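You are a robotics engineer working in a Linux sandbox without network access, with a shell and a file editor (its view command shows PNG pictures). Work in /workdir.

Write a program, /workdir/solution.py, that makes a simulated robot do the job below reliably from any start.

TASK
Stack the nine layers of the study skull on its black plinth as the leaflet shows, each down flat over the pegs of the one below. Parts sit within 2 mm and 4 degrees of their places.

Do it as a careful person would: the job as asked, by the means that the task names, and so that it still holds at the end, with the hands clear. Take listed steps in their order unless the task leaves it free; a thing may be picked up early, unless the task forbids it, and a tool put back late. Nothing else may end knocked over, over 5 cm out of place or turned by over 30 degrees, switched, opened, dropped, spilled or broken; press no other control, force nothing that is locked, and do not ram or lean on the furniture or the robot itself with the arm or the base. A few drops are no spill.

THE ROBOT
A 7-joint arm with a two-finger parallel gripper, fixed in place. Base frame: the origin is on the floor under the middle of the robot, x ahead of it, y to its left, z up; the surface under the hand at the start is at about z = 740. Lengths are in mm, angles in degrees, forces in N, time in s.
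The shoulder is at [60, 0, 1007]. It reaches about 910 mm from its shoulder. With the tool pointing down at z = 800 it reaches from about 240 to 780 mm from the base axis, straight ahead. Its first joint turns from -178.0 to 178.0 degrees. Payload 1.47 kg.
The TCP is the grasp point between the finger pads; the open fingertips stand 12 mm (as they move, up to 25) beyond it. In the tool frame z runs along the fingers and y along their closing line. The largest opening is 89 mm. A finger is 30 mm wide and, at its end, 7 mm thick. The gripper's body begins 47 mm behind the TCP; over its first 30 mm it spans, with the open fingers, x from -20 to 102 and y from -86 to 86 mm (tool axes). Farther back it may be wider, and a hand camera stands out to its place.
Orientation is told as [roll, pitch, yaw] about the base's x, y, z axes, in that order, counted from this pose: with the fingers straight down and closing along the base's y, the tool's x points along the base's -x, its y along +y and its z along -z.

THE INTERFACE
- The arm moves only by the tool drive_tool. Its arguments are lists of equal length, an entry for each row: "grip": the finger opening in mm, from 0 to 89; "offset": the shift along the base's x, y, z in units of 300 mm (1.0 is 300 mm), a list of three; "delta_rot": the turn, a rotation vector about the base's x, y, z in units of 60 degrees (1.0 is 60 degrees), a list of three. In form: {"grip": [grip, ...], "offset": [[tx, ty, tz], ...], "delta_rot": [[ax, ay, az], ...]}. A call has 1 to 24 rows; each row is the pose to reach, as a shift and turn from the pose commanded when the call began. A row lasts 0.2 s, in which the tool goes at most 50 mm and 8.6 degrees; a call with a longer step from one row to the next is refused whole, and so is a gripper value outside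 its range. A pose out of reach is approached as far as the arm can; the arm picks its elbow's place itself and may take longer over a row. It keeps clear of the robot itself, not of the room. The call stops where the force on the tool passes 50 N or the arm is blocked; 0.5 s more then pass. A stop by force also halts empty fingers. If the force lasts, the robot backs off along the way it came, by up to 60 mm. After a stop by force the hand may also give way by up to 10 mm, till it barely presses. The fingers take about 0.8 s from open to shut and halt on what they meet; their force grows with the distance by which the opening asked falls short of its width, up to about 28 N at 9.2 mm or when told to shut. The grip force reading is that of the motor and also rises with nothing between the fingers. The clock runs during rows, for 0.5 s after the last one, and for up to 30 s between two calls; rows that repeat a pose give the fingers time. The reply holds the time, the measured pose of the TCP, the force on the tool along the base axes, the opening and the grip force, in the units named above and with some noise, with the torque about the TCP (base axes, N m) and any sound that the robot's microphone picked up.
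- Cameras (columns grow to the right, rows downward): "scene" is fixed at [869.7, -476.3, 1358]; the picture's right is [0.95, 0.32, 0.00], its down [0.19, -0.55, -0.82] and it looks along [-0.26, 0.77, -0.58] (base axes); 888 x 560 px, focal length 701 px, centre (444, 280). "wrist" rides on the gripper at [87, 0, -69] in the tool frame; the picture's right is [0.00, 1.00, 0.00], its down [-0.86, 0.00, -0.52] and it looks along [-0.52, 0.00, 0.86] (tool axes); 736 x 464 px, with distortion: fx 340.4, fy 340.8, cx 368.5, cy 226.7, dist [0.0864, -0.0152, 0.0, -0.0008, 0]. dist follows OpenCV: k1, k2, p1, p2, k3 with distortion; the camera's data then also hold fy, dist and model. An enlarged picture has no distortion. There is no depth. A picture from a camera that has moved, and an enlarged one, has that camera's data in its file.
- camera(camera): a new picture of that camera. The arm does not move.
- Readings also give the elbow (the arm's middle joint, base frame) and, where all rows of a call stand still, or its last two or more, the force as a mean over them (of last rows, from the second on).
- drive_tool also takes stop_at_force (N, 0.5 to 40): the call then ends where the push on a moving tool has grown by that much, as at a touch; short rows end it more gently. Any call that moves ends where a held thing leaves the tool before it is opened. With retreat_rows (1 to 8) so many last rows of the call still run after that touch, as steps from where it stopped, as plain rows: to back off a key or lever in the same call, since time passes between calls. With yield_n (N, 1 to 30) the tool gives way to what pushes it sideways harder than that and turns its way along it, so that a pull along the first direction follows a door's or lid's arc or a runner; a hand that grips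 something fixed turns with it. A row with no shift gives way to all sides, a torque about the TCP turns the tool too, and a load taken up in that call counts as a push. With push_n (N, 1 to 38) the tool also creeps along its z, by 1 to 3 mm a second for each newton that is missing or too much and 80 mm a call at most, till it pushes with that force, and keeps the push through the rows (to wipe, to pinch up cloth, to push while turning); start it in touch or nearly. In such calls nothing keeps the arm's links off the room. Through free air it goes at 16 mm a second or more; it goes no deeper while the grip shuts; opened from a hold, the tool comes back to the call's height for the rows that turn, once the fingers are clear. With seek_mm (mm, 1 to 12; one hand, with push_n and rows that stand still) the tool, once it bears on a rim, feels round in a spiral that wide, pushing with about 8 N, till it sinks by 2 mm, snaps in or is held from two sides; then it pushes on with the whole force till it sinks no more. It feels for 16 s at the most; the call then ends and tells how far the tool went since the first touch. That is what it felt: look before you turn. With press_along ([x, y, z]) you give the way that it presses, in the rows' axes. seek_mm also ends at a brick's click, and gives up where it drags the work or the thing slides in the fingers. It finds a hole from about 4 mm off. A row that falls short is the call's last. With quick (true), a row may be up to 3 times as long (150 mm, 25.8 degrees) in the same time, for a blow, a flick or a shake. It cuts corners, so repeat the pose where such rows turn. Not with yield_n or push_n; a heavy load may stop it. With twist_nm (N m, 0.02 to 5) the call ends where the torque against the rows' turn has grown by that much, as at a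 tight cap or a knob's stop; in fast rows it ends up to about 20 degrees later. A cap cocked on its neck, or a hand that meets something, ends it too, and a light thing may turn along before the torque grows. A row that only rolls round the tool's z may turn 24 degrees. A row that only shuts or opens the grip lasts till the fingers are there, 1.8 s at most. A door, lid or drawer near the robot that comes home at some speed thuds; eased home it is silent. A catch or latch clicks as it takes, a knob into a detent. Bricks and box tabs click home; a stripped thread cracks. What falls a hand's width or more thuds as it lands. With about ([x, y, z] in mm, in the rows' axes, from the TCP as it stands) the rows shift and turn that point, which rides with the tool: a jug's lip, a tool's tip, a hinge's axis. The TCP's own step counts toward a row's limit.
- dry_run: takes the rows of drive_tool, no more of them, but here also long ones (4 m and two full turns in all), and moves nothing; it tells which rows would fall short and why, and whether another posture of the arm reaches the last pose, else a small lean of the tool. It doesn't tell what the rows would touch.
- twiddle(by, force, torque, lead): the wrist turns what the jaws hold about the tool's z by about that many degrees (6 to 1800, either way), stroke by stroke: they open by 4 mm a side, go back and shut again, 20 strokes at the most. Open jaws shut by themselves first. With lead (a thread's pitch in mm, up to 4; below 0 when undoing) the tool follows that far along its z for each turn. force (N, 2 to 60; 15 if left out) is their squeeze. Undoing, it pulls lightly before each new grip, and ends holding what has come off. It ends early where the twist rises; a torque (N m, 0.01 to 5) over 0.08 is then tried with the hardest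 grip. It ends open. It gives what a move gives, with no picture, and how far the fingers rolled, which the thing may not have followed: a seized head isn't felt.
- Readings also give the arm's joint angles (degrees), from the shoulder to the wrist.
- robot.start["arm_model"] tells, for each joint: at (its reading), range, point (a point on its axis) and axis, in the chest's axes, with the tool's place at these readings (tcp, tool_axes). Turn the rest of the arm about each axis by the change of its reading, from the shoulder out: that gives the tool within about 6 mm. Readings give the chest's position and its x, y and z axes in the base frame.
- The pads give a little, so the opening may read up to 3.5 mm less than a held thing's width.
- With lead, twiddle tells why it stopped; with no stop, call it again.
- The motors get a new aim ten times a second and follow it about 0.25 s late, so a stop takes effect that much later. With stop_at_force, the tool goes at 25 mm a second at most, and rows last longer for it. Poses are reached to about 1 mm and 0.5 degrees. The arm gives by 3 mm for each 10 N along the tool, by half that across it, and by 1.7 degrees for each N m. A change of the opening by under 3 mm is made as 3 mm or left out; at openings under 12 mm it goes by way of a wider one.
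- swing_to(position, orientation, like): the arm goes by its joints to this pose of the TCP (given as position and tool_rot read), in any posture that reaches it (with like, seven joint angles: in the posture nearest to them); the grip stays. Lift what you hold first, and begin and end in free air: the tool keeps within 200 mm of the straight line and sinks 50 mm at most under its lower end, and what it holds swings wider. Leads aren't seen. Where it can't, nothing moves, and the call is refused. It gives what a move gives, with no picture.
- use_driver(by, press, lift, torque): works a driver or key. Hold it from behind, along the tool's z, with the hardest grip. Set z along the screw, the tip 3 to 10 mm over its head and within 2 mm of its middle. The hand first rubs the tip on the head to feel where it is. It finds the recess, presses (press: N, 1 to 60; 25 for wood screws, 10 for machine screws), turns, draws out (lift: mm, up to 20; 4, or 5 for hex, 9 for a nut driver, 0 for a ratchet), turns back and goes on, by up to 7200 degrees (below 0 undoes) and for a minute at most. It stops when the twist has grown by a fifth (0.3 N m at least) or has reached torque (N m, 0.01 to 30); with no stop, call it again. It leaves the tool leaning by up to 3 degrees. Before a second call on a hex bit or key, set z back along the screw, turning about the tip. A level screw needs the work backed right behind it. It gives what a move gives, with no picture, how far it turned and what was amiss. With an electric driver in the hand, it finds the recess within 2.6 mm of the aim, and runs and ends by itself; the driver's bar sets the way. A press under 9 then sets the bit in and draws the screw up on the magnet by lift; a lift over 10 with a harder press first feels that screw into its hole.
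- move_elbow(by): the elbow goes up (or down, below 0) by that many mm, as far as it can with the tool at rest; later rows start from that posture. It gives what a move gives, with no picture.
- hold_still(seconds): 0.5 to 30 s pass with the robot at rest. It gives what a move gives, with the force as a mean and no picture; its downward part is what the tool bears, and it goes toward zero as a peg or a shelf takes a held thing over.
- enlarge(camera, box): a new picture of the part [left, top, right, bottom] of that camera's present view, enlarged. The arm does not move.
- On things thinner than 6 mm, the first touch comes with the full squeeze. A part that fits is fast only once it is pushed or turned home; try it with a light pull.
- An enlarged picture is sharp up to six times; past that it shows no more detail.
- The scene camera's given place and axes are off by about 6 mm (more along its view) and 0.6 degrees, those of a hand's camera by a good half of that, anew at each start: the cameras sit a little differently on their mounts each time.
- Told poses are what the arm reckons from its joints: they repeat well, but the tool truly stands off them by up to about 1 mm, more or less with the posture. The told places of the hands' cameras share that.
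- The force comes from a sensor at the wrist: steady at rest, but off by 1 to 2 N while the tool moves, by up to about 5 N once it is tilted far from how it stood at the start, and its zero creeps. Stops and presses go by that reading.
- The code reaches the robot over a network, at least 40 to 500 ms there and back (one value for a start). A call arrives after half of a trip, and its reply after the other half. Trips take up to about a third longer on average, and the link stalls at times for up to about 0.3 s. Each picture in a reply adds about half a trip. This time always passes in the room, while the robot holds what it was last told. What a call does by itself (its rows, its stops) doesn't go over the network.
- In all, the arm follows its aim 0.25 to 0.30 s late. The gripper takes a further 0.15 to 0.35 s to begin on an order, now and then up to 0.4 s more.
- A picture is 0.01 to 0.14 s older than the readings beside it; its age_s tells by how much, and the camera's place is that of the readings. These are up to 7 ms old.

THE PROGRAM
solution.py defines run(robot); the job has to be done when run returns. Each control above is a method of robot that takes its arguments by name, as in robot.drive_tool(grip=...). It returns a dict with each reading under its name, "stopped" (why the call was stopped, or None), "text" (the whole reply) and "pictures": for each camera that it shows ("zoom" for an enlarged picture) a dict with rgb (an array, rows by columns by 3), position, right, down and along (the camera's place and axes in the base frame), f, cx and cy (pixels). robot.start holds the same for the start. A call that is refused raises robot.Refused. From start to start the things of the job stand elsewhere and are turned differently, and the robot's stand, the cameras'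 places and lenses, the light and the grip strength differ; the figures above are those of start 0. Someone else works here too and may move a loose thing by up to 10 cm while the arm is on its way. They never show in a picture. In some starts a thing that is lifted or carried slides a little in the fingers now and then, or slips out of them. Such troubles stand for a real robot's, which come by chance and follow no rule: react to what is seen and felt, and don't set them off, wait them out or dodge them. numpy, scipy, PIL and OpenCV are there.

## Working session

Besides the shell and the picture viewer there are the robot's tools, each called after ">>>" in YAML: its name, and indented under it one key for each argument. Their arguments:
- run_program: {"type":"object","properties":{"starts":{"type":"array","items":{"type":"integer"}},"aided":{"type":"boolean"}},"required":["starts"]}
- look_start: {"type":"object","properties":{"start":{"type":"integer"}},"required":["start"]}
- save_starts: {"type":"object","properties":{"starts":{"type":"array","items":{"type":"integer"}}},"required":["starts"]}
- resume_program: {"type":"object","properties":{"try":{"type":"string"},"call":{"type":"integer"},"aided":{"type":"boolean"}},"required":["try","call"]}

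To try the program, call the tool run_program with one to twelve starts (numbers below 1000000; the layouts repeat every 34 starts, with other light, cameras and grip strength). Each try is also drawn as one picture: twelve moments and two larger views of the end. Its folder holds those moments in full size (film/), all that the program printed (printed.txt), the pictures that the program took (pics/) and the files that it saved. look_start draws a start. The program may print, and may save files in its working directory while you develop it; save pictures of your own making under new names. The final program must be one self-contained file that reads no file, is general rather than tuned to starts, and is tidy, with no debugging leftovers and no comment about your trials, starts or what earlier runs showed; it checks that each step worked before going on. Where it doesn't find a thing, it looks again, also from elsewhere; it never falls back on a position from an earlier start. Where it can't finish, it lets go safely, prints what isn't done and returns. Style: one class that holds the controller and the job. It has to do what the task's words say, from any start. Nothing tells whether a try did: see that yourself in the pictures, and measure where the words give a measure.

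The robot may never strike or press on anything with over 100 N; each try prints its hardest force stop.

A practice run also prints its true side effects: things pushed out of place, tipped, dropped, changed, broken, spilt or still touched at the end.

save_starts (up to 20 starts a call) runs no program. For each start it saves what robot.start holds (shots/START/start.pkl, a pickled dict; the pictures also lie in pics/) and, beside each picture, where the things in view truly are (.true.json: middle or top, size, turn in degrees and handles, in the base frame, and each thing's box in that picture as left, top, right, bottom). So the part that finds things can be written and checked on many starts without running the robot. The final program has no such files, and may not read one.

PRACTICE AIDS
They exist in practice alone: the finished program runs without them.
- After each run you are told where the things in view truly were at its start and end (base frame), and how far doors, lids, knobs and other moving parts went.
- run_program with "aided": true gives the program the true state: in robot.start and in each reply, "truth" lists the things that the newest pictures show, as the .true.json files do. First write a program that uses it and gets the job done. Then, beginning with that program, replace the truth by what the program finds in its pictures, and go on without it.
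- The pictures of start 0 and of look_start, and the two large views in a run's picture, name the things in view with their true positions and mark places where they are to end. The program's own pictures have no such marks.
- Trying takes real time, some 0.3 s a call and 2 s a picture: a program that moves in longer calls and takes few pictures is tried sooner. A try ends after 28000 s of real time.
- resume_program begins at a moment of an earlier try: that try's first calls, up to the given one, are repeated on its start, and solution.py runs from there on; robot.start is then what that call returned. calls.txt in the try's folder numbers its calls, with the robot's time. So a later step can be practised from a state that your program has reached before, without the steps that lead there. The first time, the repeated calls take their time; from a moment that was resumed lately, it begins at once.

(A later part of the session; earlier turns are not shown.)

```bash
cd /workdir && cat src/e_job.py
```

```text
class SkullStacker:
    """The controller and the job. A step that fails raises RuntimeError; work then goes on from what is seen."""

    def __init__(self, robot):
        self.robot = robot
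        self.models = {name: layer_model(name) for name in LAYERS}
        self.models.update(plinth=plinth_model(), pegs=pegs_model(), leaflet=leaflet_model())
        self.holds = {}
        self.shoulder = np.add(robot.start['chest position'], robot.start['arm_model']['point'][1])
        self.tip_error = np.eye(4)
        self.read(robot.start)
        self.opening = self.width
        self.camera = inverse(self.tool) @ camera_of(robot.start['pictures']['wrist'])
        self.mount_error = np.eye(4)
        self.places = {}
        self.spots = []
        self.lost = set()
        self.pegs = None
        self.offset = np.eye(4)
        self.trim = np.zeros(3)
        self.held = None
        self.stacked = 0
        self.nudges = dict.fromkeys(LAYERS, 3)

    # ---- Moving

    def read(self, reply):
        self.reply = reply
        self.width = reply['gripper_width']
        self.tool = frame(Rotation.from_euler('xyz', reply['tool_rot'], degrees=True).as_matrix(),
                          reply['position']) @ DOWN @ self.tip_error

    def drive(self, rows, origin, **options):
        origin, *rows = np.array([origin, *rows]) @ inverse(self.tip_error)
        self.read(self.robot.drive_tool(
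            grip=[float(self.opening)] * len(rows),
            offset=[((row[:3, 3] - origin[:3, 3]) / 300).tolist() for row in rows],
            delta_rot=[(turn_of(row[:3, :3] @ origin[:3, :3].T) / 60).tolist() for row in rows], **options))
        if self.held and self.width < self.held.width / 2:
            held, self.held = self.held, None
            self.places[held.name] = self.tool @ held.pose
            self.lost.add(held.name)
            raise RuntimeError(f'the {held.name} layer has slipped out of the fingers')

    def follow(self, waypoints, step=40.0, **options):
        """Drives through the waypoints, and tells whether the tool got to the last."""
        rows = [self.tool]
        for goal in waypoints:
            start = rows[-1]
            distance, angle = difference(start, goal)
            count = int(max(distance / step, angle / 7.5)) + 1
            rows += [blend(start, goal, (i + 1) / count) for i in range(count)]
        rows += [rows[-1]] * 2
        for first in range(0, len(rows) - 1, 22):
            part = rows[first + 1:first + 23]
            self.drive(part, rows[first], **options)
            distance, angle = difference(self.tool, part[-1])
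            if self.reply['stopped'] or distance > 8 or angle > 4:
                return False
        return True

    def move(self, *waypoints, step=40.0):
        if not self.follow(waypoints, step):
            raise RuntimeError(f"the arm did not get to its goal ({self.reply['stopped'] or 'it fell short'})")

    def land(self, *waypoints):
        """Moves, ending with a distinct shift and turn, as the arm leaves out very small steps."""
        goal = waypoints[-1]
        self.move(*waypoints[:-1], shift(z=3) @ goal @ spin(z=1.4), goal)

    def feel_down(self, goal, force):
        """Goes slowly to a pose, stopping at a touch. Returns how far above it the tool ended."""
        self.follow([goal], step=1.2, stop_at_force=force)
        return self.tool[2, 3] - goal[2, 3]

    def seek_holes(self):
        """Feels round with a light push, till the held layer sinks over the pegs that it rests on."""
        self.drive([self.tool] * 2, self.tool, push_n=6, seek_mm=4, press_along=[0, 0, -1])

    def grip(self, opening):
        self.opening = opening
        self.drive([self.tool], self.tool)

    def rise(self, height, step=20.0):
        self.move(self.pulled_in(shift(z=height) @ self.tool), step=step)

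    def polar(self, tool):
        """A pose as azimuth, radius, height, tilt (two components) and roll from 'camera outward'."""
        away = tool[:3, 3] - self.shoulder
        local = (spin(z=-heading(away)) @ tool @ OUTWARD)[:3, :3]
        axis = np.cross((0, 0, 1), local[:, 2])
        tilt = axis * tilt_of(local) / max(np.linalg.norm(axis), 1e-9)
        roll = heading((turn(-tilt) @ local)[:, 0])
        return np.array([heading(away), np.hypot(*away[:2]), tool[2, 3], tilt[0], tilt[1], roll])

    def from_polar(self, azimuth, radius, z, tilt_x=0.0, tilt_y=0.0, roll=0.0):
        return (shift(*self.shoulder[:2], z) @ spin(z=azimuth) @ shift(radius) @ spin(tilt_x, tilt_y)
                @ spin(z=roll) @ OUTWARD)

    def spare_reach(self, tool):
        """How much farther the stretched arm would reach; the last two links are 247 and 76 long."""
        away = tool[:3, 3] - self.shoulder
        along = away @ tool[:3, 2]
        return 641 - np.hypot(np.sqrt(away @ away - along ** 2) - 76, along - 247)

    def bulk(self):
        """The corners of the open hand and its load, in the tool's frame."""
        parts = [hand_corners(WIDE), corners((-16, 16), (-58, 0, 58), (0, 20))]
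        if self.held:
            parts.append(self.outline(self.held.name, self.held.pose))
        return np.vstack(parts)

    def leaflet_room(self, tool):
        if 'leaflet' not in self.places:
            return np.inf
        points = apply(inverse(self.places['leaflet']) @ tool, self.bulk())
        return box_distance(points, (0, -210, -150), (310, 210, 0)) - 15

    def allows(self, tool):
        _, radius, *_, roll = self.polar(tool)
        return (self.spare_reach(tool) > 0 and radius > 200 and abs(roll) + tilt_of(tool) < 168
                and self.leaflet_room(tool) > 0)

    def pulled_in(self, tool):
        """The pose, drawn toward the robot as far as the reach and the leaflet ask."""
        inward = spin(z=self.polar(tool)[0])[:3, 0] * -4
        while min(self.spare_reach(tool) + 3, self.leaflet_room(tool)) < 0 and self.polar(tool)[1] > 250:
            tool = shift(*inward) @ tool
        return tool

    def lifted(self, tool):
        """The pose, raised till the fingers and their load pass over the loose layers and the stack."""
        lowest = apply(tool, self.bulk())[:, 2].min()
        floor = TABLE + BOARD_HEIGHT + 42
        if 'plinth' in self.places:
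            top = TABLE + PLINTH_HEIGHT + self.stacked * THICKNESS + (25 if self.held else 45)
            apart = np.linalg.norm((tool - self.places['plinth'])[:2, 3])
            floor = max(floor, top - max(apart - 180, 0))
        return self.pulled_in(shift(z=max(floor - lowest, 0)) @ tool)

    def skirting(self, tool):
        """The pose, pushed aside so that a load passes beside the stack, unless it starts from over it."""
        if not self.held:
            return tool
        start, away = ((pose @ self.held.pose - self.places['plinth'])[:2, 3] for pose in (self.tool, tool))
        berth = min(np.hypot(*start), ASIDE)
        return shift(*away * max(berth / (np.hypot(*away) + 0.1) - 1, 0)) @ tool

    def travel(self, goal):
        """Goes round the robot to a pose, over all things, and rolling the way that the wrist allows."""
        start, end = self.polar(self.tool), self.polar(goal)
        start[5] += 360 * round((-self.reply['joint angles'][6] - start[5]) / 360)
        span = np.abs(end - start)
        count = int(max(np.linalg.norm((goal - self.tool)[:3, 3]) / 32, (span[0] + span[3:].sum()) / 7)) + 1
        path = [self.from_polar(*(start + (end - start) * i / count)) for i in range(count + 1)]
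        self.land(*(self.lifted(self.skirting(tool)) for tool in path), goal)

    def straighten_arm(self):
        """Brings the elbow back on top, high over the table, where it has swung to the side."""
        if abs(self.reply['joint angles'][2]) < 25:
            return
        azimuth, *_, roll = self.polar(self.tool)
        roll = np.clip(roll, -140, 140)
        self.travel(self.from_polar(azimuth, 430, TABLE + 340, roll=roll))
        try:
            self.read(self.robot.swing_to(position=self.reply['position'], orientation=self.reply['tool_rot'],
                                          like=[float(azimuth), -10, 0, 105, 0, 65, float(-roll)]))
        except self.robot.Refused:
            self.read(self.robot.move_elbow(by=300))

    # ---- Seeing

    def look(self, around=None):
        """A view of the hand camera, enlarged to the given points, without the fingers."""
        wrist = self.robot.start['pictures']['wrist']
        whole = np.array(wrist['rgb'].shape[1::-1])
        low, high = np.zeros(2), whole
        if around is not None:
            camera = self.tool @ self.mount_error @ self.camera
            lens = SimpleNamespace(camera=camera, f=wrist['f'], centre=np.array([wrist['cx'], wrist['cy']]))
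            pixels = project(lens, around)[0]
            low, high = np.clip(pixels.min(0) - 12, 0, whole - 100), np.clip(pixels.max(0) + 12, 100, whole)
        picture = self.robot.enlarge(camera='wrist', box=[int(v) for v in (*low, *high)])['pictures']['zoom']
        view = make_view(picture, self.tool @ self.mount_error @ inverse(self.tool) @ camera_of(picture))
        tip = tip_length(self.width)
        for side in (-1, 1):
            pad = side * self.width / 2
            for spans in (((-17, 17), (pad - side, pad + 8 * side), (tip + 2, tip - 41)),
                          ((-10, 10), (pad, pad + 15 * side), (tip - 7, tip - 41)),
                          ((-17, 17), (pad + 3 * side, pad + 32 * side), (tip - 37, -60))):
                blank_out(view, apply(self.tool, corners(*spans)))
        return view

    def scene_view(self):
        picture = self.robot.camera(camera='scene')['pictures']['scene']
        return make_view(picture, camera_of(picture))

    def stand_over(self, pose, z, roll=0.0):
        """Brings the open hand over a place, to look at it."""
        self.opening = WIDE
        self.travel(self.pulled_in(self.from_polar(*self.polar(pose)[:2], z, roll=roll)))

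    def outline(self, name, pose, margin=0.0):
        points = self.models[name][:, :3]
        return apply(pose, corners(*zip(points.min(0) - [margin, margin, 0], points.max(0) + [margin, margin, 0])))

    def points_of(self, names):
        places = self.places | {LAYERS[i]: self.places['plinth'] @ seat(i) for i in range(self.stacked)}
        return np.vstack([apply(places[name], self.models[name][::4, :3]) for name in names])

    def hide(self, view, name, pose):
        """Leaves out of the view what a layer covers."""
        body = self.models[name][::5, :3]
        blank_out(view, apply(pose, np.vstack([body * [1.05, 1.05, z] for z in (0, 1)])))

    def match(self, view, name, guess, radius, angles, spread=(10, 10, 8, 15), footless=False):
        """The best fit of a thing near a guess, or None. The foot is left out where it shows no clear edge."""
        model = self.models[name]
        if footless:
            model = model[model[:, 2] > 1]
        guesses = [guess] + search(view, marks_of(name, model), guess, radius, angles, 1.5, 2)
        if name == 'crown' and len(angles) > 50:
            guesses += [pose @ shift(-7) @ spin(z=180) for pose in guesses]
        best = max((fit(view, model, pose, spread) for pose in guesses), key=lambda f: f.support * f.score)
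        return best if best.support > (0.5 if self.held else 0.6) and best.score > 0.15 else None

    def sight(self, name):
        """Looks at a loose thing from where the hand is, and notes its place."""
        view = self.look(self.outline(name, self.places[name], 20))
        found = self.match(view, name, self.places[name], 50, range(0, 360, 5))
        if found:
            self.places[name] = found.pose
        return found

    def locate(self, name):
        """Finds a layer that was moved or has fallen: level or leaning near its last place, else anywhere."""
        self.lost.add(name)
        last = self.places[name]
        top = TABLE + PLINTH_HEIGHT + self.stacked * THICKNESS
        near_stack = np.linalg.norm((last - self.places['plinth'])[:2, 3]) < 200
        planes = [shift(*last[:2, 3], z) for z in np.arange(TABLE + 4, (top if near_stack else TABLE) + 25, 12)]
        planes += self.leanings() if near_stack else []
        for roll in (0, 100, -100):
            self.stand_over(last, top + 110, roll)
            view = self.look(shift(*last[:2, 3], TABLE)[:3, 3] + corners((-150, 150), (-150, 150), (10,)))
            fits = [self.match(view, name, plane, 130, range(0, 360, 5))
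                    for plane in planes if faces(plane, view.camera[:3, 3])]
            best = max(filter(None, fits), key=lambda found: found.score, default=None)
            if best and best.score > 0.6:
                self.places[name] = best.pose
                break
        else:
            self.survey([name], self.polar(self.places['plinth'])[0])
        self.lost.discard(name)

    def leanings(self):
        """Tilted planes in which a layer may lean on the plinth or on the stack."""
        supports = [(['plinth'], [22]), (LAYERS[:self.stacked], [22, 36, 50, 64, 78])]
        return [plane for names, tilts in supports if names for tilt in tilts
                for plane in touching_planes(self.points_of(names), tilt)]

    def survey(self, names, azimuth):
        """Searches the table from above, turning farther and farther from an azimuth."""
        best = dict.fromkeys(names, 0.5)
        self.opening = WIDE
        for swing, tilt in ((0, 40), (-30, 34), (30, 34), (-65, 34), (65, 34), (0, 20)):
            self.travel(self.from_polar(np.clip(azimuth + swing, -110, 110), 450, TABLE + 400, 0, -tilt))
            self.pick_out(self.look(), best, self.from_polar(azimuth + swing, 520, 0))
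            if all(score > (0.55 if name == 'plinth' else 0.8) for name, score in best.items()):
                return
        self.pick_out(self.scene_view(), best, self.from_polar(azimuth, 520, 0))
        missing = [name for name, score in best.items() if score <= 0.5]
        if missing:
            raise RuntimeError('not found: ' + ', '.join(missing))

    def pick_out(self, view, best, middle):
        """Notes the places of those things that this view shows better than earlier ones."""
        for name in [name for name, score in best.items() if score < 0.9]:
            plane = shift(*middle[:2, 3], TABLE + (PLINTH_HEIGHT if name == 'plinth' else BOARD_HEIGHT))
            model = self.models[name]
            for guess in search(view, marks_of(name, model), plane, 480, range(0, 360, 5), 2.5, 4):
                found = fit(view, model, guess, (10, 4, 4, 10), (6, 3, 2, 1.5))
                if found.score > best[name]:
                    best[name], self.places[name] = found.score, found.pose

    def find_leaflet(self):
        """Finds the leaflet that stands behind the plinth, to keep the hand off it."""
        first = self.robot.start['pictures']['scene']
        plane = spin(z=heading(self.places['plinth'][:3, 3])) @ shift(700, 0, TABLE)
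        for get_view in (lambda: make_view(first, camera_of(first)), self.scene_view, self.look):
< truncated lines 293-388 >
...roll - 140, 0) for roll in rolls))
                if hold.effort < least and (hold.direct or not direct_only):
                    best, least = hold, hold.effort
        return best

    def approach(self, name, direct_only):
        """Brings the fingers over a layer, looking at it again till it lies where it was last seen."""
        for _ in range(6):
            before = self.places[name]
            hold = self.plan(name, before, direct_only)
            if not hold:
                self.lost.add(name)
                raise RuntimeError(f'the {name} layer lies where the hand cannot take it')
            self.opening = hold.opening
            try:
                self.travel(self.pulled_in(before @ shift(z=42) @ hold.tool))
            except RuntimeError:
                for similar in self.holds[name]:
                    similar.cost += 50 * (difference(similar.tool, hold.tool)[1] < 15)
                raise
            if not self.sight(name):
                self.locate(name)
                continue
            distance, angle = difference(before, self.places[name])
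            if distance < 15 and angle < 8 and self.spare_reach(self.places[name] @ hold.tool) > -3:
                return hold
        raise RuntimeError(f'the hand could not be brought to the {name} layer')

    def grasp(self, name, hold):
        pose = self.places[name]
        self.land(pose @ shift(z=15) @ hold.tool)
        flat_on_board = tilt_of(pose) < 1.5 and abs(pose[2, 3] - TABLE - BOARD_HEIGHT) < 3
        blocked = name == 'chin' and hold.firm and flat_on_board and not self.calibrate_tips(pose[2, 3])
        press = 0 if hold.firm else 1.8
        reached = not blocked and self.feel_down(pose @ shift(z=-press) @ hold.tool, 5) < 2.5 + press
        if reached:
            self.grip(0)
        if not (reached and max(hold.width - 5, 2) < self.width < hold.width + 3):
            self.grip(hold.opening)
            for similar in self.holds[name]:
                similar.cost += 50 * (abs(similar.x - hold.x) < 3 and similar.firm == hold.firm)
            raise RuntimeError(f'the fingers did not get hold of the {name} layer')
        tight = hold.opening <= hold.width + 4
        self.held = SimpleNamespace(name=name, pose=inverse(self.tool) @ pose, width=self.width,
                                    opening=self.width + 1.6 if tight else hold.opening)
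        del self.holds[name]

    def pick(self, name, direct_only=False):
        hold = self.approach(name, direct_only)
        self.grasp(name, hold)
        self.rise(15, step=5)
        return hold

    def measure_held(self):
        """Finds how the layer sits in the fingers, and tells whether it was seen."""
        expected = self.tool @ self.held.pose
        view = self.look(self.outline(self.held.name, expected, 8))
        found = self.match(view, self.held.name, expected, 20, range(-20, 21, 4), (5, 5, 8, 8))
        if found:
            self.held.pose = inverse(self.tool) @ found.pose
        return bool(found)

    def free_place(self):
        """A place where a layer once lay, clear of all things, from which the held one can be taken directly."""
        name = self.held.name
        things = self.points_of({'plinth', *LAYERS} - {name})
        box = self.outline(name, np.eye(4))[:, :2]
        options = []
        for (azimuth, radius), inward, yaw in product(self.spots, (0, 50, 100), range(0, 360, 30)):
            pose = self.from_polar(azimuth, radius - inward, TABLE + BOARD_HEIGHT, roll=yaw) @ OUTWARD
            tool = pose @ inverse(self.held.pose)
            room = box_distance(apply(inverse(pose), things)[:, :2], box.min(0), box.max(0))
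            if room > 10 and (not inward or radius - inward > 520) and self.can_hold(tool, things):
                distance, angle = difference(self.tool, tool)
                cost = 2 * inward + max(radius - 640, 0) + 0.1 * distance + 0.3 * angle - 3 * min(room, 30)
                options.append((cost, pose))
        best, least = None, np.inf
        for cost, pose in sorted(options, key=lambda option: option[0])[:40]:
            hold = cost < least and self.plan(name, pose, True)
            if hold and cost + 5 * hold.effort < least:
                best, least = pose, cost + 5 * hold.effort
        if best is None:
            raise RuntimeError(f'there is no free place for the {name} layer')
        return best

    def set_aside(self):
        self.travel(shift(z=20) @ self.free_place() @ inverse(self.held.pose))
        self.put_down()

    def put_down(self):
        """Lowers the held layer on what is below it, and lets go."""
        height = (self.tool @ self.held.pose)[2, 3] - TABLE
        self.feel_down(shift(z=-height - 4) @ self.tool, 4)
        self.let_go()

    def let_go(self):
        """Opens the fingers a little and draws them out. They then open wide unless the layer hangs on them."""
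        held, self.held = self.held, None
        down = self.tool
        self.places[held.name] = down @ held.pose
        for _ in range(3):
            self.grip(held.opening)
            self.rise(17, step=5)
            self.grip(WIDE)
            if self.width > WIDE - 10:
                return
            self.feel_down(down, 4)
        self.grip(held.opening)
        raise RuntimeError(f'the {held.name} layer hangs on the fingers')

    # ---- Stacking

    def sight_top(self, margin, radius, angles):
        """Notes the plinth's place by what is uppermost on it, and tells whether that was seen."""
        name, place = (LAYERS[self.stacked - 1], seat(self.stacked - 1)) if self.stacked else ('pegs', np.eye(4))
        expected = levelled(self.places['plinth'], TABLE + PLINTH_HEIGHT) @ place
        view = self.look(self.outline(name, expected, margin))
        if self.held:
            self.hide(view, self.held.name, self.tool @ self.held.pose)
        found = self.match(view, name, expected, radius, angles, (10, 3, 0.2, 10), footless=name in LAYERS)
        if not found or abs((found.pose - expected)[2, 3]) > 5:
            return False
        self.places['plinth'] = levelled(found.pose) @ inverse(place)
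        return True

    def measure_stack(self):
        """Looks past the held layer at the top of the stack, and notes where its pegs will put that layer."""
        def merit(tool):
            _, radius, *_, roll = self.polar(tool)
            return (min(self.spare_reach(tool), self.leaflet_room(tool), radius - 215, 30)
                    - 5 * max(abs(roll) - 160, 0) - 0.06 * difference(self.tool, tool)[0] - 0.01 * radius)

        for _ in range(3):
            before = levelled(self.places['plinth'])
            goal = before @ seat(self.stacked) @ inverse(self.held.pose)
            aside = max((shift(z=60) @ goal @ shift(0, side * ASIDE) for side in (-1, 1)), key=merit)
            self.travel(self.pulled_in(aside))
            if not self.measure_held():
                raise RuntimeError(f'the {self.held.name} layer is not seen in the fingers')
            if not self.sight_top(10, 30, range(-20, 21, 4)):
                break
            distance, angle = difference(before, self.places['plinth'])
            if distance < 15 and angle < 8:
                self.pegs = self.places['plinth'] @ seat(self.stacked)
                return
        self.lost.add('plinth')
        raise RuntimeError('the stack is not where it was')

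    def aim(self):
        """The place over the pegs that makes up, within their play, for the offset of the layer below."""
        back = -self.offset[:2, 3] * 0.8 / max(np.hypot(*self.offset[:2, 3]), 0.8)
        return self.pegs @ shift(*back) @ spin(z=-np.clip(heading(self.offset[:3, 0]), -0.6, 0.6))

    def put_on(self):
        """Lowers the held layer over the pegs until it lies flat, and lets go."""
        def above(height):
            return shift(z=height) @ self.aim() @ inverse(self.held.pose) @ shift(*self.trim)

        def gap():
            return (self.tool - above(0))[2, 3]

        for _ in range(3):
            self.measure_stack()
            self.land(above(30), above(PEG_HEIGHT + 4))
            if self.held.name != 'crown' and self.measure_held():
                self.land(above(PEG_HEIGHT + 4))
            for _ in range(2):
                if gap() > 1.5:
                    self.feel_down(above(-8), 6)
            if 1.5 < gap() < PEG_HEIGHT + 2:
                self.seek_holes()
            if abs(gap()) < 2.5:
                self.pegs[:2, 3] = (self.tool @ self.held.pose)[:2, 3]
                self.let_go()
                return
            self.rise(20, step=5)
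        raise RuntimeError(f'the {self.held.name} layer does not go over the pegs')

    def is_seated(self, name):
        """Looks whether a layer lies flat on its pegs, and notes its offset from its place on the plinth."""
        self.pegs = levelled(self.pegs, TABLE + PLINTH_HEIGHT + self.stacked * THICKNESS)
        if name == 'crown' and not all(map(self.knob_in_place, (0, 80))):
            return False
        view = self.view_plinth()
        found = self.match_on_pegs(view, name)
        free = found if name == 'crown' else self.match(view, name, self.pegs, 10, [0], footless=True)
        if not (found and free):
            return False
        off = inverse(self.pegs) @ free.pose
        if np.hypot(*off[:2, 3]) > 3.5 or abs(off[2, 3]) > 2.5 or tilt_of(off) > 1.5:
            return False
        implied = found.pose @ inverse(seat(self.stacked))
        for index in range(self.stacked + 1):
            self.hide(view, LAYERS[index], implied @ seat(index))
        plinth = self.match(view, 'plinth', implied, 5, [0], UPRIGHT)
        if not plinth or difference(implied, plinth.pose)[0] > 4.5:
            self.lost.add('plinth')
            return False
        self.offset = inverse(plinth.pose @ seat(self.stacked)) @ found.pose
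        return True

    def match_on_pegs(self, view, name):
        return self.match(view, name, self.pegs, 10, [0], UPRIGHT, footless=True)

    def knob_in_place(self, roll):
        """Of a seated crown only the knob stands out; seen from two sides, it tells place and height."""
        self.stand_over(self.pegs, self.pegs[2, 3] + 95, roll)
        found = self.match_on_pegs(self.look(self.outline('crown', self.pegs, 10)), 'crown')
        return bool(found) and difference(self.pegs, found.pose)[0] < 2.8

    def confirm_seat(self, name):
        if not self.is_seated(name):
            self.lost.add(name)
            raise RuntimeError(f'the {name} layer does not lie flat in its place')

    def is_centred(self):
        distance, angle = difference(np.eye(4), self.offset)
        return distance < 1.2 and angle < 2

    def nudge(self, name):
        """Takes the uppermost layer again and slides it, within the play of the pegs, over the plinth's middle."""
        hold = self.plan(name, self.pegs, True)
        if not hold:
            return
        self.opening = hold.opening
        self.travel(shift(z=42) @ self.pegs @ hold.tool)
        found = self.match_on_pegs(self.look(self.outline(name, self.pegs, 10)), name)
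        self.places[name] = found.pose if found else self.pegs
        self.grasp(name, hold)
        goal = self.places[name] @ inverse(self.offset) @ hold.tool
        self.move(shift(z=self.tool[2, 3] - goal[2, 3]) @ goal)
        self.pegs[:2, 3] = (self.tool @ self.held.pose)[:2, 3]
        self.let_go()

    def find_stack(self):
        """Finds the bare plinth anew, or the stack by its uppermost layer, unless a stray one may hide that."""
        def seen_from(roll):
            top = self.places['plinth'] @ seat(self.stacked)
            self.stand_over(top, top[2, 3] + 130, roll)
            return self.sight_top(110, 120, range(0, 360, 5))

        if not self.stacked:
            self.survey(['plinth'], self.polar(self.places['plinth'])[0])
        elif LAYERS[self.stacked] not in self.lost and not any(map(seen_from, (0, 100, -100))):
            self.stacked -= 1
            self.lost.add(LAYERS[self.stacked])
            self.offset = np.eye(4)
        self.lost.discard('plinth')
        self.pegs = None

    # ---- The job

    def prepare(self):
        """Finds all things, and calibrates the hand camera."""
        azimuth = self.polar(self.places.get('plinth', self.tool))[0]
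        self.rise(max(TABLE + 340 - self.tool[2, 3], 0))
        self.straighten_arm()
        self.survey(('plinth', *LAYERS), azimuth)
        self.find_leaflet()
        spots = [self.polar(self.places[name])[:2] for name in LAYERS]
        self.calibrate()
        self.calibrate_height()
        self.spots = spots

    def stack_next(self):
        if 'plinth' in self.lost:
            self.find_stack()
        name = LAYERS[self.stacked]
        let_go_there = self.pegs is not None and difference(self.pegs, self.places[name])[0] < 35
        if not (let_go_there and self.is_seated(name)):
            if name in self.lost:
                self.locate(name)
            self.straighten_arm()
            hold = self.pick(name)
            if not hold.direct:
                self.set_aside()
                hold = self.pick(name, direct_only=True)
            self.put_on()
            self.confirm_seat(name)
            self.trim -= 0.3 * np.clip(self.offset[:3, 3], -1.5, 1.5) @ hold.tool[:3, :3]
        while self.nudges[name] and not self.is_centred():
            self.nudges[name] -= 1
            self.nudge(name)
            self.confirm_seat(name)
        self.lost.discard(name)
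        self.pegs = None
        self.stacked += 1

    def clear_hand(self):
        """Draws the hand out of wherever it is, and empties it."""
        self.rise(25, step=8)
        if self.held:
            self.set_aside()

    def withdraw(self):
        """Lets go of what is still held, and lifts the hand clear."""
        for step in (self.set_aside, self.put_down, self.let_go):
            with suppress(RuntimeError, self.robot.Refused):
                if self.held:
                    step()
        with suppress(RuntimeError, self.robot.Refused):
            self.rise(80)

    def work(self):
        troubles, in_trouble = [0] * len(LAYERS), False
        while self.stacked < len(LAYERS) and max(troubles) < TROUBLES_PER_LAYER:
            try:
                if in_trouble:
                    self.clear_hand()
                if not self.spots:
                    self.prepare()
                self.stack_next()
                in_trouble = False
            except (RuntimeError, self.robot.Refused) as trouble:
                print(f'Trouble: {trouble}.')
                troubles[self.stacked] += 1
                in_trouble = True
        self.withdraw()
        if self.stacked < len(LAYERS):
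            print('Giving up. Not stacked: ' + ', '.join(LAYERS[self.stacked:]) + '.')
        else:
            print('All nine layers are stacked.')
```

```bash
cd /workdir && sed -n 286,395p src/e_job.py; cat dev/outlines.py | cut -c1-150 | head -80; cat dev/t_flip.py; cat dev/wrap.py
```

```text
                    best[name], self.places[name] = found.score, found.pose

    def find_leaflet(self):
        """Finds the leaflet that stands behind the plinth, to keep the hand off it."""
        first = self.robot.start['pictures']['scene']
        plane = spin(z=heading(self.places['plinth'][:3, 3])) @ shift(700, 0, TABLE)
        for get_view in (lambda: make_view(first, camera_of(first)), self.scene_view, self.look):
            view = get_view()
            for guess in search(view, marks_of('leaflet', None), plane, 500, range(-80, 81, 2), 10, 8):
                found = fit(view, self.models['leaflet'], guess @ spin(y=LEAFLET_LEAN - 90), (40, 10, 1, 5),
                            (60, 30, 15, 8, 4))
                if found.score > 0.62:
                    self.places['leaflet'] = found.pose
                    return

    def calibrate(self):
        """Finds how the hand camera truly sits, but for its height, by looking at one layer from several sides."""
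        def stations(name):
            azimuth = self.polar(self.places[name])[0]
            middle = shift(*self.places[name][:2, 3], TABLE + BOARD_HEIGHT + THICKNESS) @ spin(z=azimuth)
            return [middle @ spin(z=roll) @ shift(x, y, z) @ OUTWARD for roll, x, y, z in (
                (-20, 40, 0, 170), (-50, 0, 50, 95), (-135, 0, 0, 70), (50, 0, -50, 95), (135, 0, 0, 70))]

        def misses(values):
            error, pose = (frame(turn(v[3:]), v[:3]) for v in (values[:6], values[6:]))
            seen = [(apply(inverse(tool @ error @ self.camera) @ last @ pose, found.points) * found.planes).sum(1)
                    + 0.15 * found.size for tool, found in sightings]
            return np.concatenate([*seen, values[:6] / [5, 5, 0.01, 0.5, 0.5, 0.5]])

        for name in sorted(LAYERS[1:6], key=lambda name: abs(self.polar(self.places[name])[1] - 470)):
            if not all(map(self.allows, stations(name))):
                continue
            sightings = []
            for station in stations(name):
                self.travel(station)
                found = self.sight(name)
                if not found:
                    break
                sightings.append((self.tool, found))
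            else:
                last = self.places[name]
                result = least_squares(misses, np.zeros(12))
                if np.std(result.fun) < 0.3:
                    self.mount_error = frame(turn(result.x[3:6]), result.x[:3])
                    return
        raise RuntimeError('the hand camera could not be calibrated')

    def view_plinth(self):
        """A view from over one end of the plinth, where none of its sides shows."""
        plinth = levelled(self.places['plinth'])
        ends = [plinth @ spin(z=yaw) @ shift(5, 0, self.stacked * THICKNESS + 130) @ spin(y=-10) @ OUTWARD
                for yaw in (0, 180)]
        self.opening = WIDE
        self.travel(self.pulled_in(min(ends, key=lambda end: abs(self.polar(end)[5]))))
        return self.look(np.vstack([self.outline('plinth', plinth, 8),
                                    self.outline(LAYERS[self.stacked], plinth @ seat(self.stacked), 8)]))

    def calibrate_height(self):
        """Sets the hand camera's height on the tool by the plinth, whose top is at a known height."""
        found = self.match(self.view_plinth(), 'plinth', levelled(self.places['plinth']), 30, range(-10, 11, 5),
                           (10, 10, 0.3, 15))
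        if not found:
            raise RuntimeError('the plinth is not where it was')
        excess = found.pose[2, 3] - TABLE - PLINTH_HEIGHT
        self.mount_error = shift(z=excess) @ self.mount_error
        self.places['plinth'] = levelled(found.pose, TABLE + PLINTH_HEIGHT)

    def calibrate_tips(self, floor):
        """Finds how far the fingertips truly stand out, by lowering them on a surface whose height was seen.

        Tells whether they got down to it.
        """
        lowest = apply(self.tool, corners((-15, 15), (0,), (tip_length(self.width),)))[:, 2].min()
        early = self.feel_down(shift(z=floor - 7 - lowest) @ self.tool, 4) - 7
        if abs(early) < 5.5:
            self.tip_error = self.tip_error @ shift(z=early)
            self.camera = shift(z=-early) @ self.camera
            self.read(self.reply)
        return early < 5.5

    # ---- Picking

    def can_hold(self, tool, things, opening=WIDE):
        return (self.allows(tool) and self.allows(shift(z=25) @ tool)
                and apply(tool, hand_corners(opening))[:, 2].min() > TABLE + BOARD_HEIGHT + 4
                and hand_room(apply(inverse(tool), things), opening) > PEG_HEIGHT)

    def plan(self, name, pose, direct_only):
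        """The best hold on a layer at a pose. It is direct if the arm can keep it all the way to the stack."""
        if name not in self.holds:
            self.holds[name] = holds_of(name, self.models[name])
        target = self.places['plinth'] @ seat(LAYERS.index(name))
        things = self.points_of({'plinth', *LAYERS} - {name})
        best, least = None, np.inf
        for hold in sorted(self.holds[name], key=lambda hold: hold.cost):
            tool = pose @ hold.tool
            if hold.cost < least and (hold.firm or not direct_only) and self.can_hold(tool, things, hold.opening):
                upright = tilt_of(hold.tool) < 20
                hold.direct = hold.firm and (upright or direct_only) and self.can_hold(target @ hold.tool, things)
                crowded = min(finger_room(apply(inverse(tool), things), w) for w in (hold.width, hold.opening)) < 1
                rolls = [abs(self.polar(end @ hold.tool)[5]) for end in (pose, target)[:1 + hold.direct]]
                hold.effort = (hold.cost + 50 * (not hold.direct) + 150 * crowded + 2 * max(tilt_of(tool) - 42, 0)
                               + sum(0.01 * roll + 0.5 * max(roll - 140, 0) for roll in rolls))
                if hold.effort < least and (hold.direct or not direct_only):
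                    best, least = hold, hold.effort
        return best

    def approach(self, name, direct_only):
        """Brings the fingers over a layer, looking at it again till it lies where it was last seen."""
        for _ in range(6):
OUTLINES = {
    'chin': dict(
        top="""487,275 437,303 389,319 162,356 131,359 117,352 111,343 113,329 124,316 143,305 147,300 144,295 107,283
            82,267 53,236 16,179 2,170 -9,167 -29,177 -66,217 -99,243 -136,265 -162,275 -204,288 -250,295 -295,294
            -344,288 -396,271 -442,248 -476,223 -510,190 -541,152 -566,108 -584,54 -590,7"""),
    'lower teeth': dict(
        top="""775,3 778,24 773,51; 767,77 747,121 732,145 704,177 688,190; 665,204 653,211 630,204 617,216 599,221
            567,210 443,211 415,215 402,227 397,239 395,279 410,307 426,319; 430,344 400,353 158,383 128,382 112,370
            110,349 115,333 131,324 156,321 331,318 343,315 350,307 351,294 345,266 337,260 329,262 286,292 255,301
            234,303 196,295 143,260 123,255 105,258 84,268 56,303 52,314 54,345 39,393 32,401 14,407 -4,407 -27,399
            -42,387 -66,359 -83,350 -186,357 -273,341 -303,333 -363,308 -417,278 -459,248 -491,216 -529,164 -561,112
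            -580,56 -585,0; 255,223 269,222 289,214 311,194 319,169 320,121 314,100 297,80 274,71 247,70 215,72 194,82
            177,106 174,133 184,155 215,203 234,218 254,223; -184,233 -138,234 -89,224 -53,210 -18,189 4,171 18,154
            25,136 26,118 19,97 7,83 -10,73 -31,71 -151,71 -310,71 -331,79 -341,88 -350,100 -355,118 -355,135 -348,154
            -335,169 -300,196 -253,218 -212,230 -184,233"""),
    'upper teeth': dict(
        top="""-87,369 -168,392 -203,399 -244,403 -301,403 -355,398 -412,386 -465,372 -522,348 -572,318 -611,290 -662,240
            -693,201 -720,154 -736,113 -750,60 -756,4; 555,123 541,125 544,143 536,148 515,149 486,160 453,203 454,234
            463,282 458,334 441,389 414,425 395,436 369,442 301,442 214,456 165,456 130,451; 589,34 584,70 569,100;
            141,403 215,387 264,369 285,356 303,340 318,320 339,260 356,247 351,237 306,229 243,230 158,244 100,259
            61,276 1,322 -53,353; -303,70 -513,70 -534,72 -546,77 -558,85 -572,104 -576,128 -569,153 -547,184 -531,201
            -474,240 -410,270 -378,279 -293,297 -201,290 -155,297 -137,296 -114,283 -82,242 -68,226 -43,209 -15,198
            13,195 63,203 76,203 166,181 186,173 202,157 210,136 208,107 191,83 174,74 154,70 -303,70"""),
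    'cheek': dict(
        top="""609,5 573,6 564,12 569,23 589,50 606,67 629,76 632,84 628,91 603,86 592,98; 441,432 421,435 405,434
            382,419 370,397 364,342 355,335 347,334 301,343 224,339 189,343 163,353 41,414 -5,426 -75,438 -155,441
            -244,432 -302,419 -364,396 -430,364 -491,323 -532,285 -578,233 -613,172 -636,119 -651,53 -653,3; 554,237
            563,200 563,186 545,159 528,144 509,135 483,132 457,142 432,168 419,197 412,223 412,245 417,258 429,273
            457,294 486,306 517,306 526,302 531,296; -157,342 -117,341 -78,335 2,311 70,276 131,231 155,217 193,202
            287,178 305,165 317,145 320,121 314,101 301,83 275,71 -46,70 -447,70 -469,76 -484,87 -496,104 -500,127
            -498,199 -483,223 -448,254 -387,292 -329,317 -235,338 -158,343"""),
    'eye': dict(
        top="""265,386 248,370 235,365 184,377 89,375 42,384 -84,435 -129,442 -207,448 -247,447 -324,437 -378,426
            -421,412 -495,377 -544,347 -604,298 -651,244 -688,187 -716,122 -731,61 -736,24 -735,4; 484,23 445,28
            423,57 366,60 331,71 299,93 285,113 276,133 270,153 267,188 271,222 281,250 301,280 325,299 362,318
            369,325 370,336; -288,70 -548,70 -573,73 -598,90 -609,113 -610,185 -602,207 -562,255 -501,304 -429,342
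            -370,365 -328,375 -241,382 -169,374 -115,363 -76,351 18,302 52,289 98,280 154,278 179,266 191,251 199,230
            196,175 203,118 194,96 177,78 155,70 -288,70"""),
    'brow': dict(
        top="""498,74 494,126 475,241 465,279; 442,293 418,286 399,286 380,297; 354,316 299,352 214,384 136,405 36,419
            -45,428 -81,427 -169,417 -255,394 -325,363 -377,330 -431,289 -471,248 -505,200 -535,144 -554,73 -560,34
            -561,2; -58,366 21,360 75,348 142,322 239,311 280,293 303,278 318,255 320,231 316,188 320,138 318,110
            307,90 291,77 277,72 257,71 -59,71 -420,70 -441,77 -452,86 -464,102 -469,122 -467,138 -460,157 -427,206
            -386,248 -325,293 -264,325 -197,348 -135,361 -58,366"""),
    'forehead': dict(
        brim="""-561,107 -554,91 -560,58; 344,1 335,87 315,155; 232,274 202,301 172,322 135,342 103,355 55,367 13,373
            -36,376 -85,375 -132,368 -214,363 -279,351 -380,312 -462,249 -485,226""",
        top="""-70,315 -7,314 42,308 103,290 149,265 192,228 207,206 210,190 210,133 207,105 194,86 179,76 159,71 -169,71
            -418,70 -441,80 -457,96 -465,122 -462,143 -452,162 -434,186 -405,213 -361,246 -301,275 -229,299 -174,306
            -125,305 -70,315""",
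        foot="""390,1 381,43 387,92 384,124 363,250 354,276 345,288 332,292 304,285 284,290 197,349 152,367 65,396 -7,411
            -157,427 -204,425 -266,419 -320,408 -369,392 -424,368 -470,343 -529,300 -561,270 -592,236 -636,164
            -650,128 -661,88 -672,31 -671,4"""),
    'dome': dict(
        top="""-37,-70 225,-70 247,-74 265,-86 274,-98 280,-115 279,-137 273,-150 253,-178 218,-201 187,-216 157,-226
            110,-231 38,-221 10,-213 -38,-192 -78,-164 -92,-144 -95,-125 -93,-107 -76,-82 -59,-73 -37,-69; 105,232
            173,224 193,217 225,200 270,162 281,134 280,116 276,102 264,85 241,72 71,72 -50,72 -67,74 -85,83 -97,98
            -105,117 -104,139 -96,156 -81,172 0,210 57,227 104,233""",
        foot="""-456,-17 -451,-58 -434,-117 -394,-192 -366,-229 -341,-254 -284,-296 -215,-330 -128,-358 -47,-367 1,-364
            25,-374 99,-375 155,-368 200,-358 241,-343 280,-321 312,-300 362,-254 401,-197 429,-142 443,-86 449,-49
            452,23 447,73 438,116 426,148 404,194 380,234 316,300 280,324 246,343 172,367 79,378 14,377 -26,363
            -68,369 -154,356 -261,310 -290,294 -358,237 -382,210 -407,176 -426,138 -441,99 -452,55 -456,-17"""),
    'crown': dict(
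        foot="""-28,292 -77,284 -153,260 -174,245 -196,243 -222,224 -241,220 -288,193 -330,157 -371,100 -384,66 -390,26
            -387,-44 -377,-78 -366,-105 -351,-131 -322,-167 -284,-199 -245,-219 -225,-227 -202,-226 -187,-243
            -114,-274 -64,-285 10,-292 61,-285 96,-274 135,-256 183,-224 218,-183 249,-126 269,-75 274,-33 273,40
            263,93 239,151 223,177 195,212 142,255 99,277 78,283 27,291 -27,293"""),
}
import sys,glob; sys.path[:0]=['/workdir','/workdir/dev']
from shw import *
from multiprocessing import Pool
np.set_printoptions(precision=2,suppress=True,linewidth=220)
def one(d):
    R=pickle.load(open(d,'rb')); o=[]; seen=set()
    for i,r in enumerate(R):
        if r['who'] in('sight','locate') and r['found'] is not None and r['name'] in LAYERS:
            key=r['pic'][:3000].tobytes()
            if key in seen: continue
            seen.add(key); v=view_of(r)[1]; m=MOD[r['name']]; P=r['found']
            y=lambda pts:sample(v.shades[1],project(v,apply(P,pts))[0])
            brass=m[m[:,7]>0,:3].copy(); c=np.array([[min(pegs_of(r['name']) or [KNOB],key=lambda x:abs(x-p[0])),0] for p in brass]); brass[:,:2]=(brass[:,:2]+c)/2
            bone=m[m[:,7]==0]; bone=np.c_[bone[:,:2]-2*bone[:,3:5],bone[:,2]]
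            t=r['truth'].get(r['name'],{}).get('tilt',0)
            o.append((d[5:-8],i,r['name'],t,np.percentile(y(brass),75),np.median(y(bone))))
    return o
if __name__=='__main__':
    with Pool(2) as p: A=sum(p.map(one,sorted(glob.glob('runs/01[789]*/rec.pkl')+glob.glob('runs/02[123]*/rec.pkl'))),[])
    up=[a for a in A if a[3]<100]; dn=[a for a in A if a[3]>=100]
    f=lambda a:a[4]-a[5]
    print(len(up),np.percentile([f(a) for a in up],[0,1,5,50,100])); print(len(dn),np.percentile([f(a) for a in dn],[0,50,95,100]))
    for a in sorted(up,key=f)[:12]: print(a)
    for a in sorted(dn,key=f)[-5:]: print(a)


# ---------------- practice-only logging
import pickle, time, traceback
CX={'chin':9.2,'lower teeth':12.5,'upper teeth':-3.5,'cheek':2.9,'eye':-12.1,'brow':.4,'forehead':-14.1,'dome':.4,'crown':-4.2,'plinth':7}
def pstr(T): return str(np.round(T[:3,3],2).tolist())+str(np.round(turn_of(T),2).tolist())
class Spy:
    def __init__(s,robot): s.r=robot; s.start=robot.start; s.Refused=robot.Refused; s.f=open('trace.txt','w'); s.truth={}; s.pic=None; s.n=0
    def log(s,*a): print(*a,file=s.f); s.f.flush()
    def __getattr__(s,k):
        def call(**kw):
            r=getattr(s.r,k)(**kw); s.n+=1
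            if 'position' in r and k!='camera':
                extra=[l for l in r['text'].split('\n') if l.split(':')[0] not in ('clock','position','tool_rot','force','wrist_torque','gripper_width','finger_force','joint angles','elbow','chest position','chest axes',"joints allow a turn about the tool's z of")]
                s.log('   .',s.n,k[:5],len(kw.get('grip',[])),r['clock'],r['position'],r['tool_rot'],'F',r['force'],'w',r['gripper_width'],'ff',r['finger_force'],'q',[round(q) for q in r["joint angles"]],r['stopped'] or '',' '.join(extra)[:200])
            else: s.pic=list(r['pictures'].values())[0]
            t=r.get('truth')
            if t:
                for x in (t['things'] if isinstance(t,dict) else t):
                    n=x['name'].replace(' layer','').replace('skull ','')
                    if n in CX:
                        o=s.truth.get(n)
                        if o and (np.abs(np.subtract(o['centre'],x['centre'])).max()>1.5) and not (s.job.held and s.job.held.name==n): s.log('   T moved',n,o['centre'],o.get('yaw'),'->',x['centre'],x.get('yaw'),x.get('tilt'))
                        s.truth[n]=x
            return r
        return call
class Dev(SkullStacker):
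    rec=[]
    def match(s,view,name,guess,*a,**k):
        f=super().match(view,name,guess,*a,**k)
        who=traceback.extract_stack()[-2].name
        if who=='locate' and not f and s.rec and s.rec[-1].get('n')==s.robot.n: return f
        s.rec.append(dict(n=s.robot.n,who=who,name=name,guess=guess,a=a,k=k,pic=cv2.imencode('.png',s.robot.pic['rgb'])[1],f=view.f,centre=view.centre,camera=view.camera,free=cv2.imencode('.png',view.free)[1],tool=s.tool,found=f and f.pose,truth=dict(s.robot.truth),width=s.width))
        s.robot.log(' M',len(s.rec)-1,who,name,'NONE' if not f else f'sup {f.support:.2f} sc {f.score:.2f} vs guess {pstr(inverse(guess)@f.pose)} z {f.pose[2,3]:.2f} tilt {tilt_of(f.pose):.2f}')
        return f
    def calibrate(s):
        super().calibrate(); s.robot.log('MOUNT',pstr(s.mount_error))
    def calibrate_height(s):
        super().calibrate_height(); s.robot.log('MOUNT',pstr(s.mount_error))
    def calibrate_tips(s,floor):
        r=super().calibrate_tips(floor); s.robot.log('TIPS',s.tip_error[2,3].round(2),r); print('tips',s.tip_error[2,3].round(2)); return r
    def nudge(s,name):
        s.robot.log('NUDGE',name); s.offs.append('N'); p=s.pegs.copy(); super().nudge(name); s.robot.log(' nudged by',pstr(inverse(p)@s.pegs))
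    def pick_out(s,view,best,middle):
        super().pick_out(view,best,middle); s.robot.log('SURVEY',{k[:5]:round(float(v),2) for k,v in best.items()})
    def pick(s,name,**k):
        s.robot.log('PICK',name); return super().pick(name,**k)
    def approach(s,name,d):
        h=super().approach(name,d); s.robot.log(' HOLD x',h.x,'pitch',round(tilt_of(h.tool)),'open',h.opening,'cost',round(h.cost,1),'firm',h.firm,'direct',h.direct,'r/roll',s.polar(s.places[name]@h.tool)[[1,5]].round()); return h
    def seek_holes(s): super().seek_holes(); s.robot.log('SEEK',[l for l in s.reply['text'].split('\n') if 'went since' in l],s.reply['stopped'])
    def let_go(s):
        w=s.held.opening; super().let_go()
    def set_aside(s): s.robot.log('SET ASIDE'); super().set_aside()
    def locate(s,name): s.robot.log('LOCATE',name); super().locate(name); s.robot.log(' located',pstr(s.places[name]))
    def find_stack(s): s.robot.log('FIND STACK'); super().find_stack()
    def clear_hand(s): s.robot.log('TROUBLE'); super().clear_hand()
    def find_leaflet(s): super().find_leaflet(); s.robot.log('LEAFLET',pstr(s.places['leaflet']) if 'leaflet' in s.places else 'NONE')
    def is_seated(s,name):
        r=super().is_seated(name); s.robot.log(' SEATED',name,r,pstr(s.offset),'trim',s.trim.round(2)); s.offs.append(s.offset[:2,3].round(1).tolist()); return r
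    offs=[]
    def feel_down(s,goal,force):
        g=super().feel_down(goal,force); s.robot.log(' feel_down left',round(g,2),'xy',np.round((s.tool-goal)[:2,3],2)); return g
def run(robot):
    spy=Spy(robot); d=Dev(spy); spy.job=d; t0=time.time()
    try: d.work()
    except Exception: traceback.print_exc()
    finally:
        pickle.dump(d.rec,open('rec.pkl','wb')); print('real',round(time.time()-t0),'calls',spy.n,'clock',d.reply['clock'],'offsets',str(d.offs).replace(', ',','))
```

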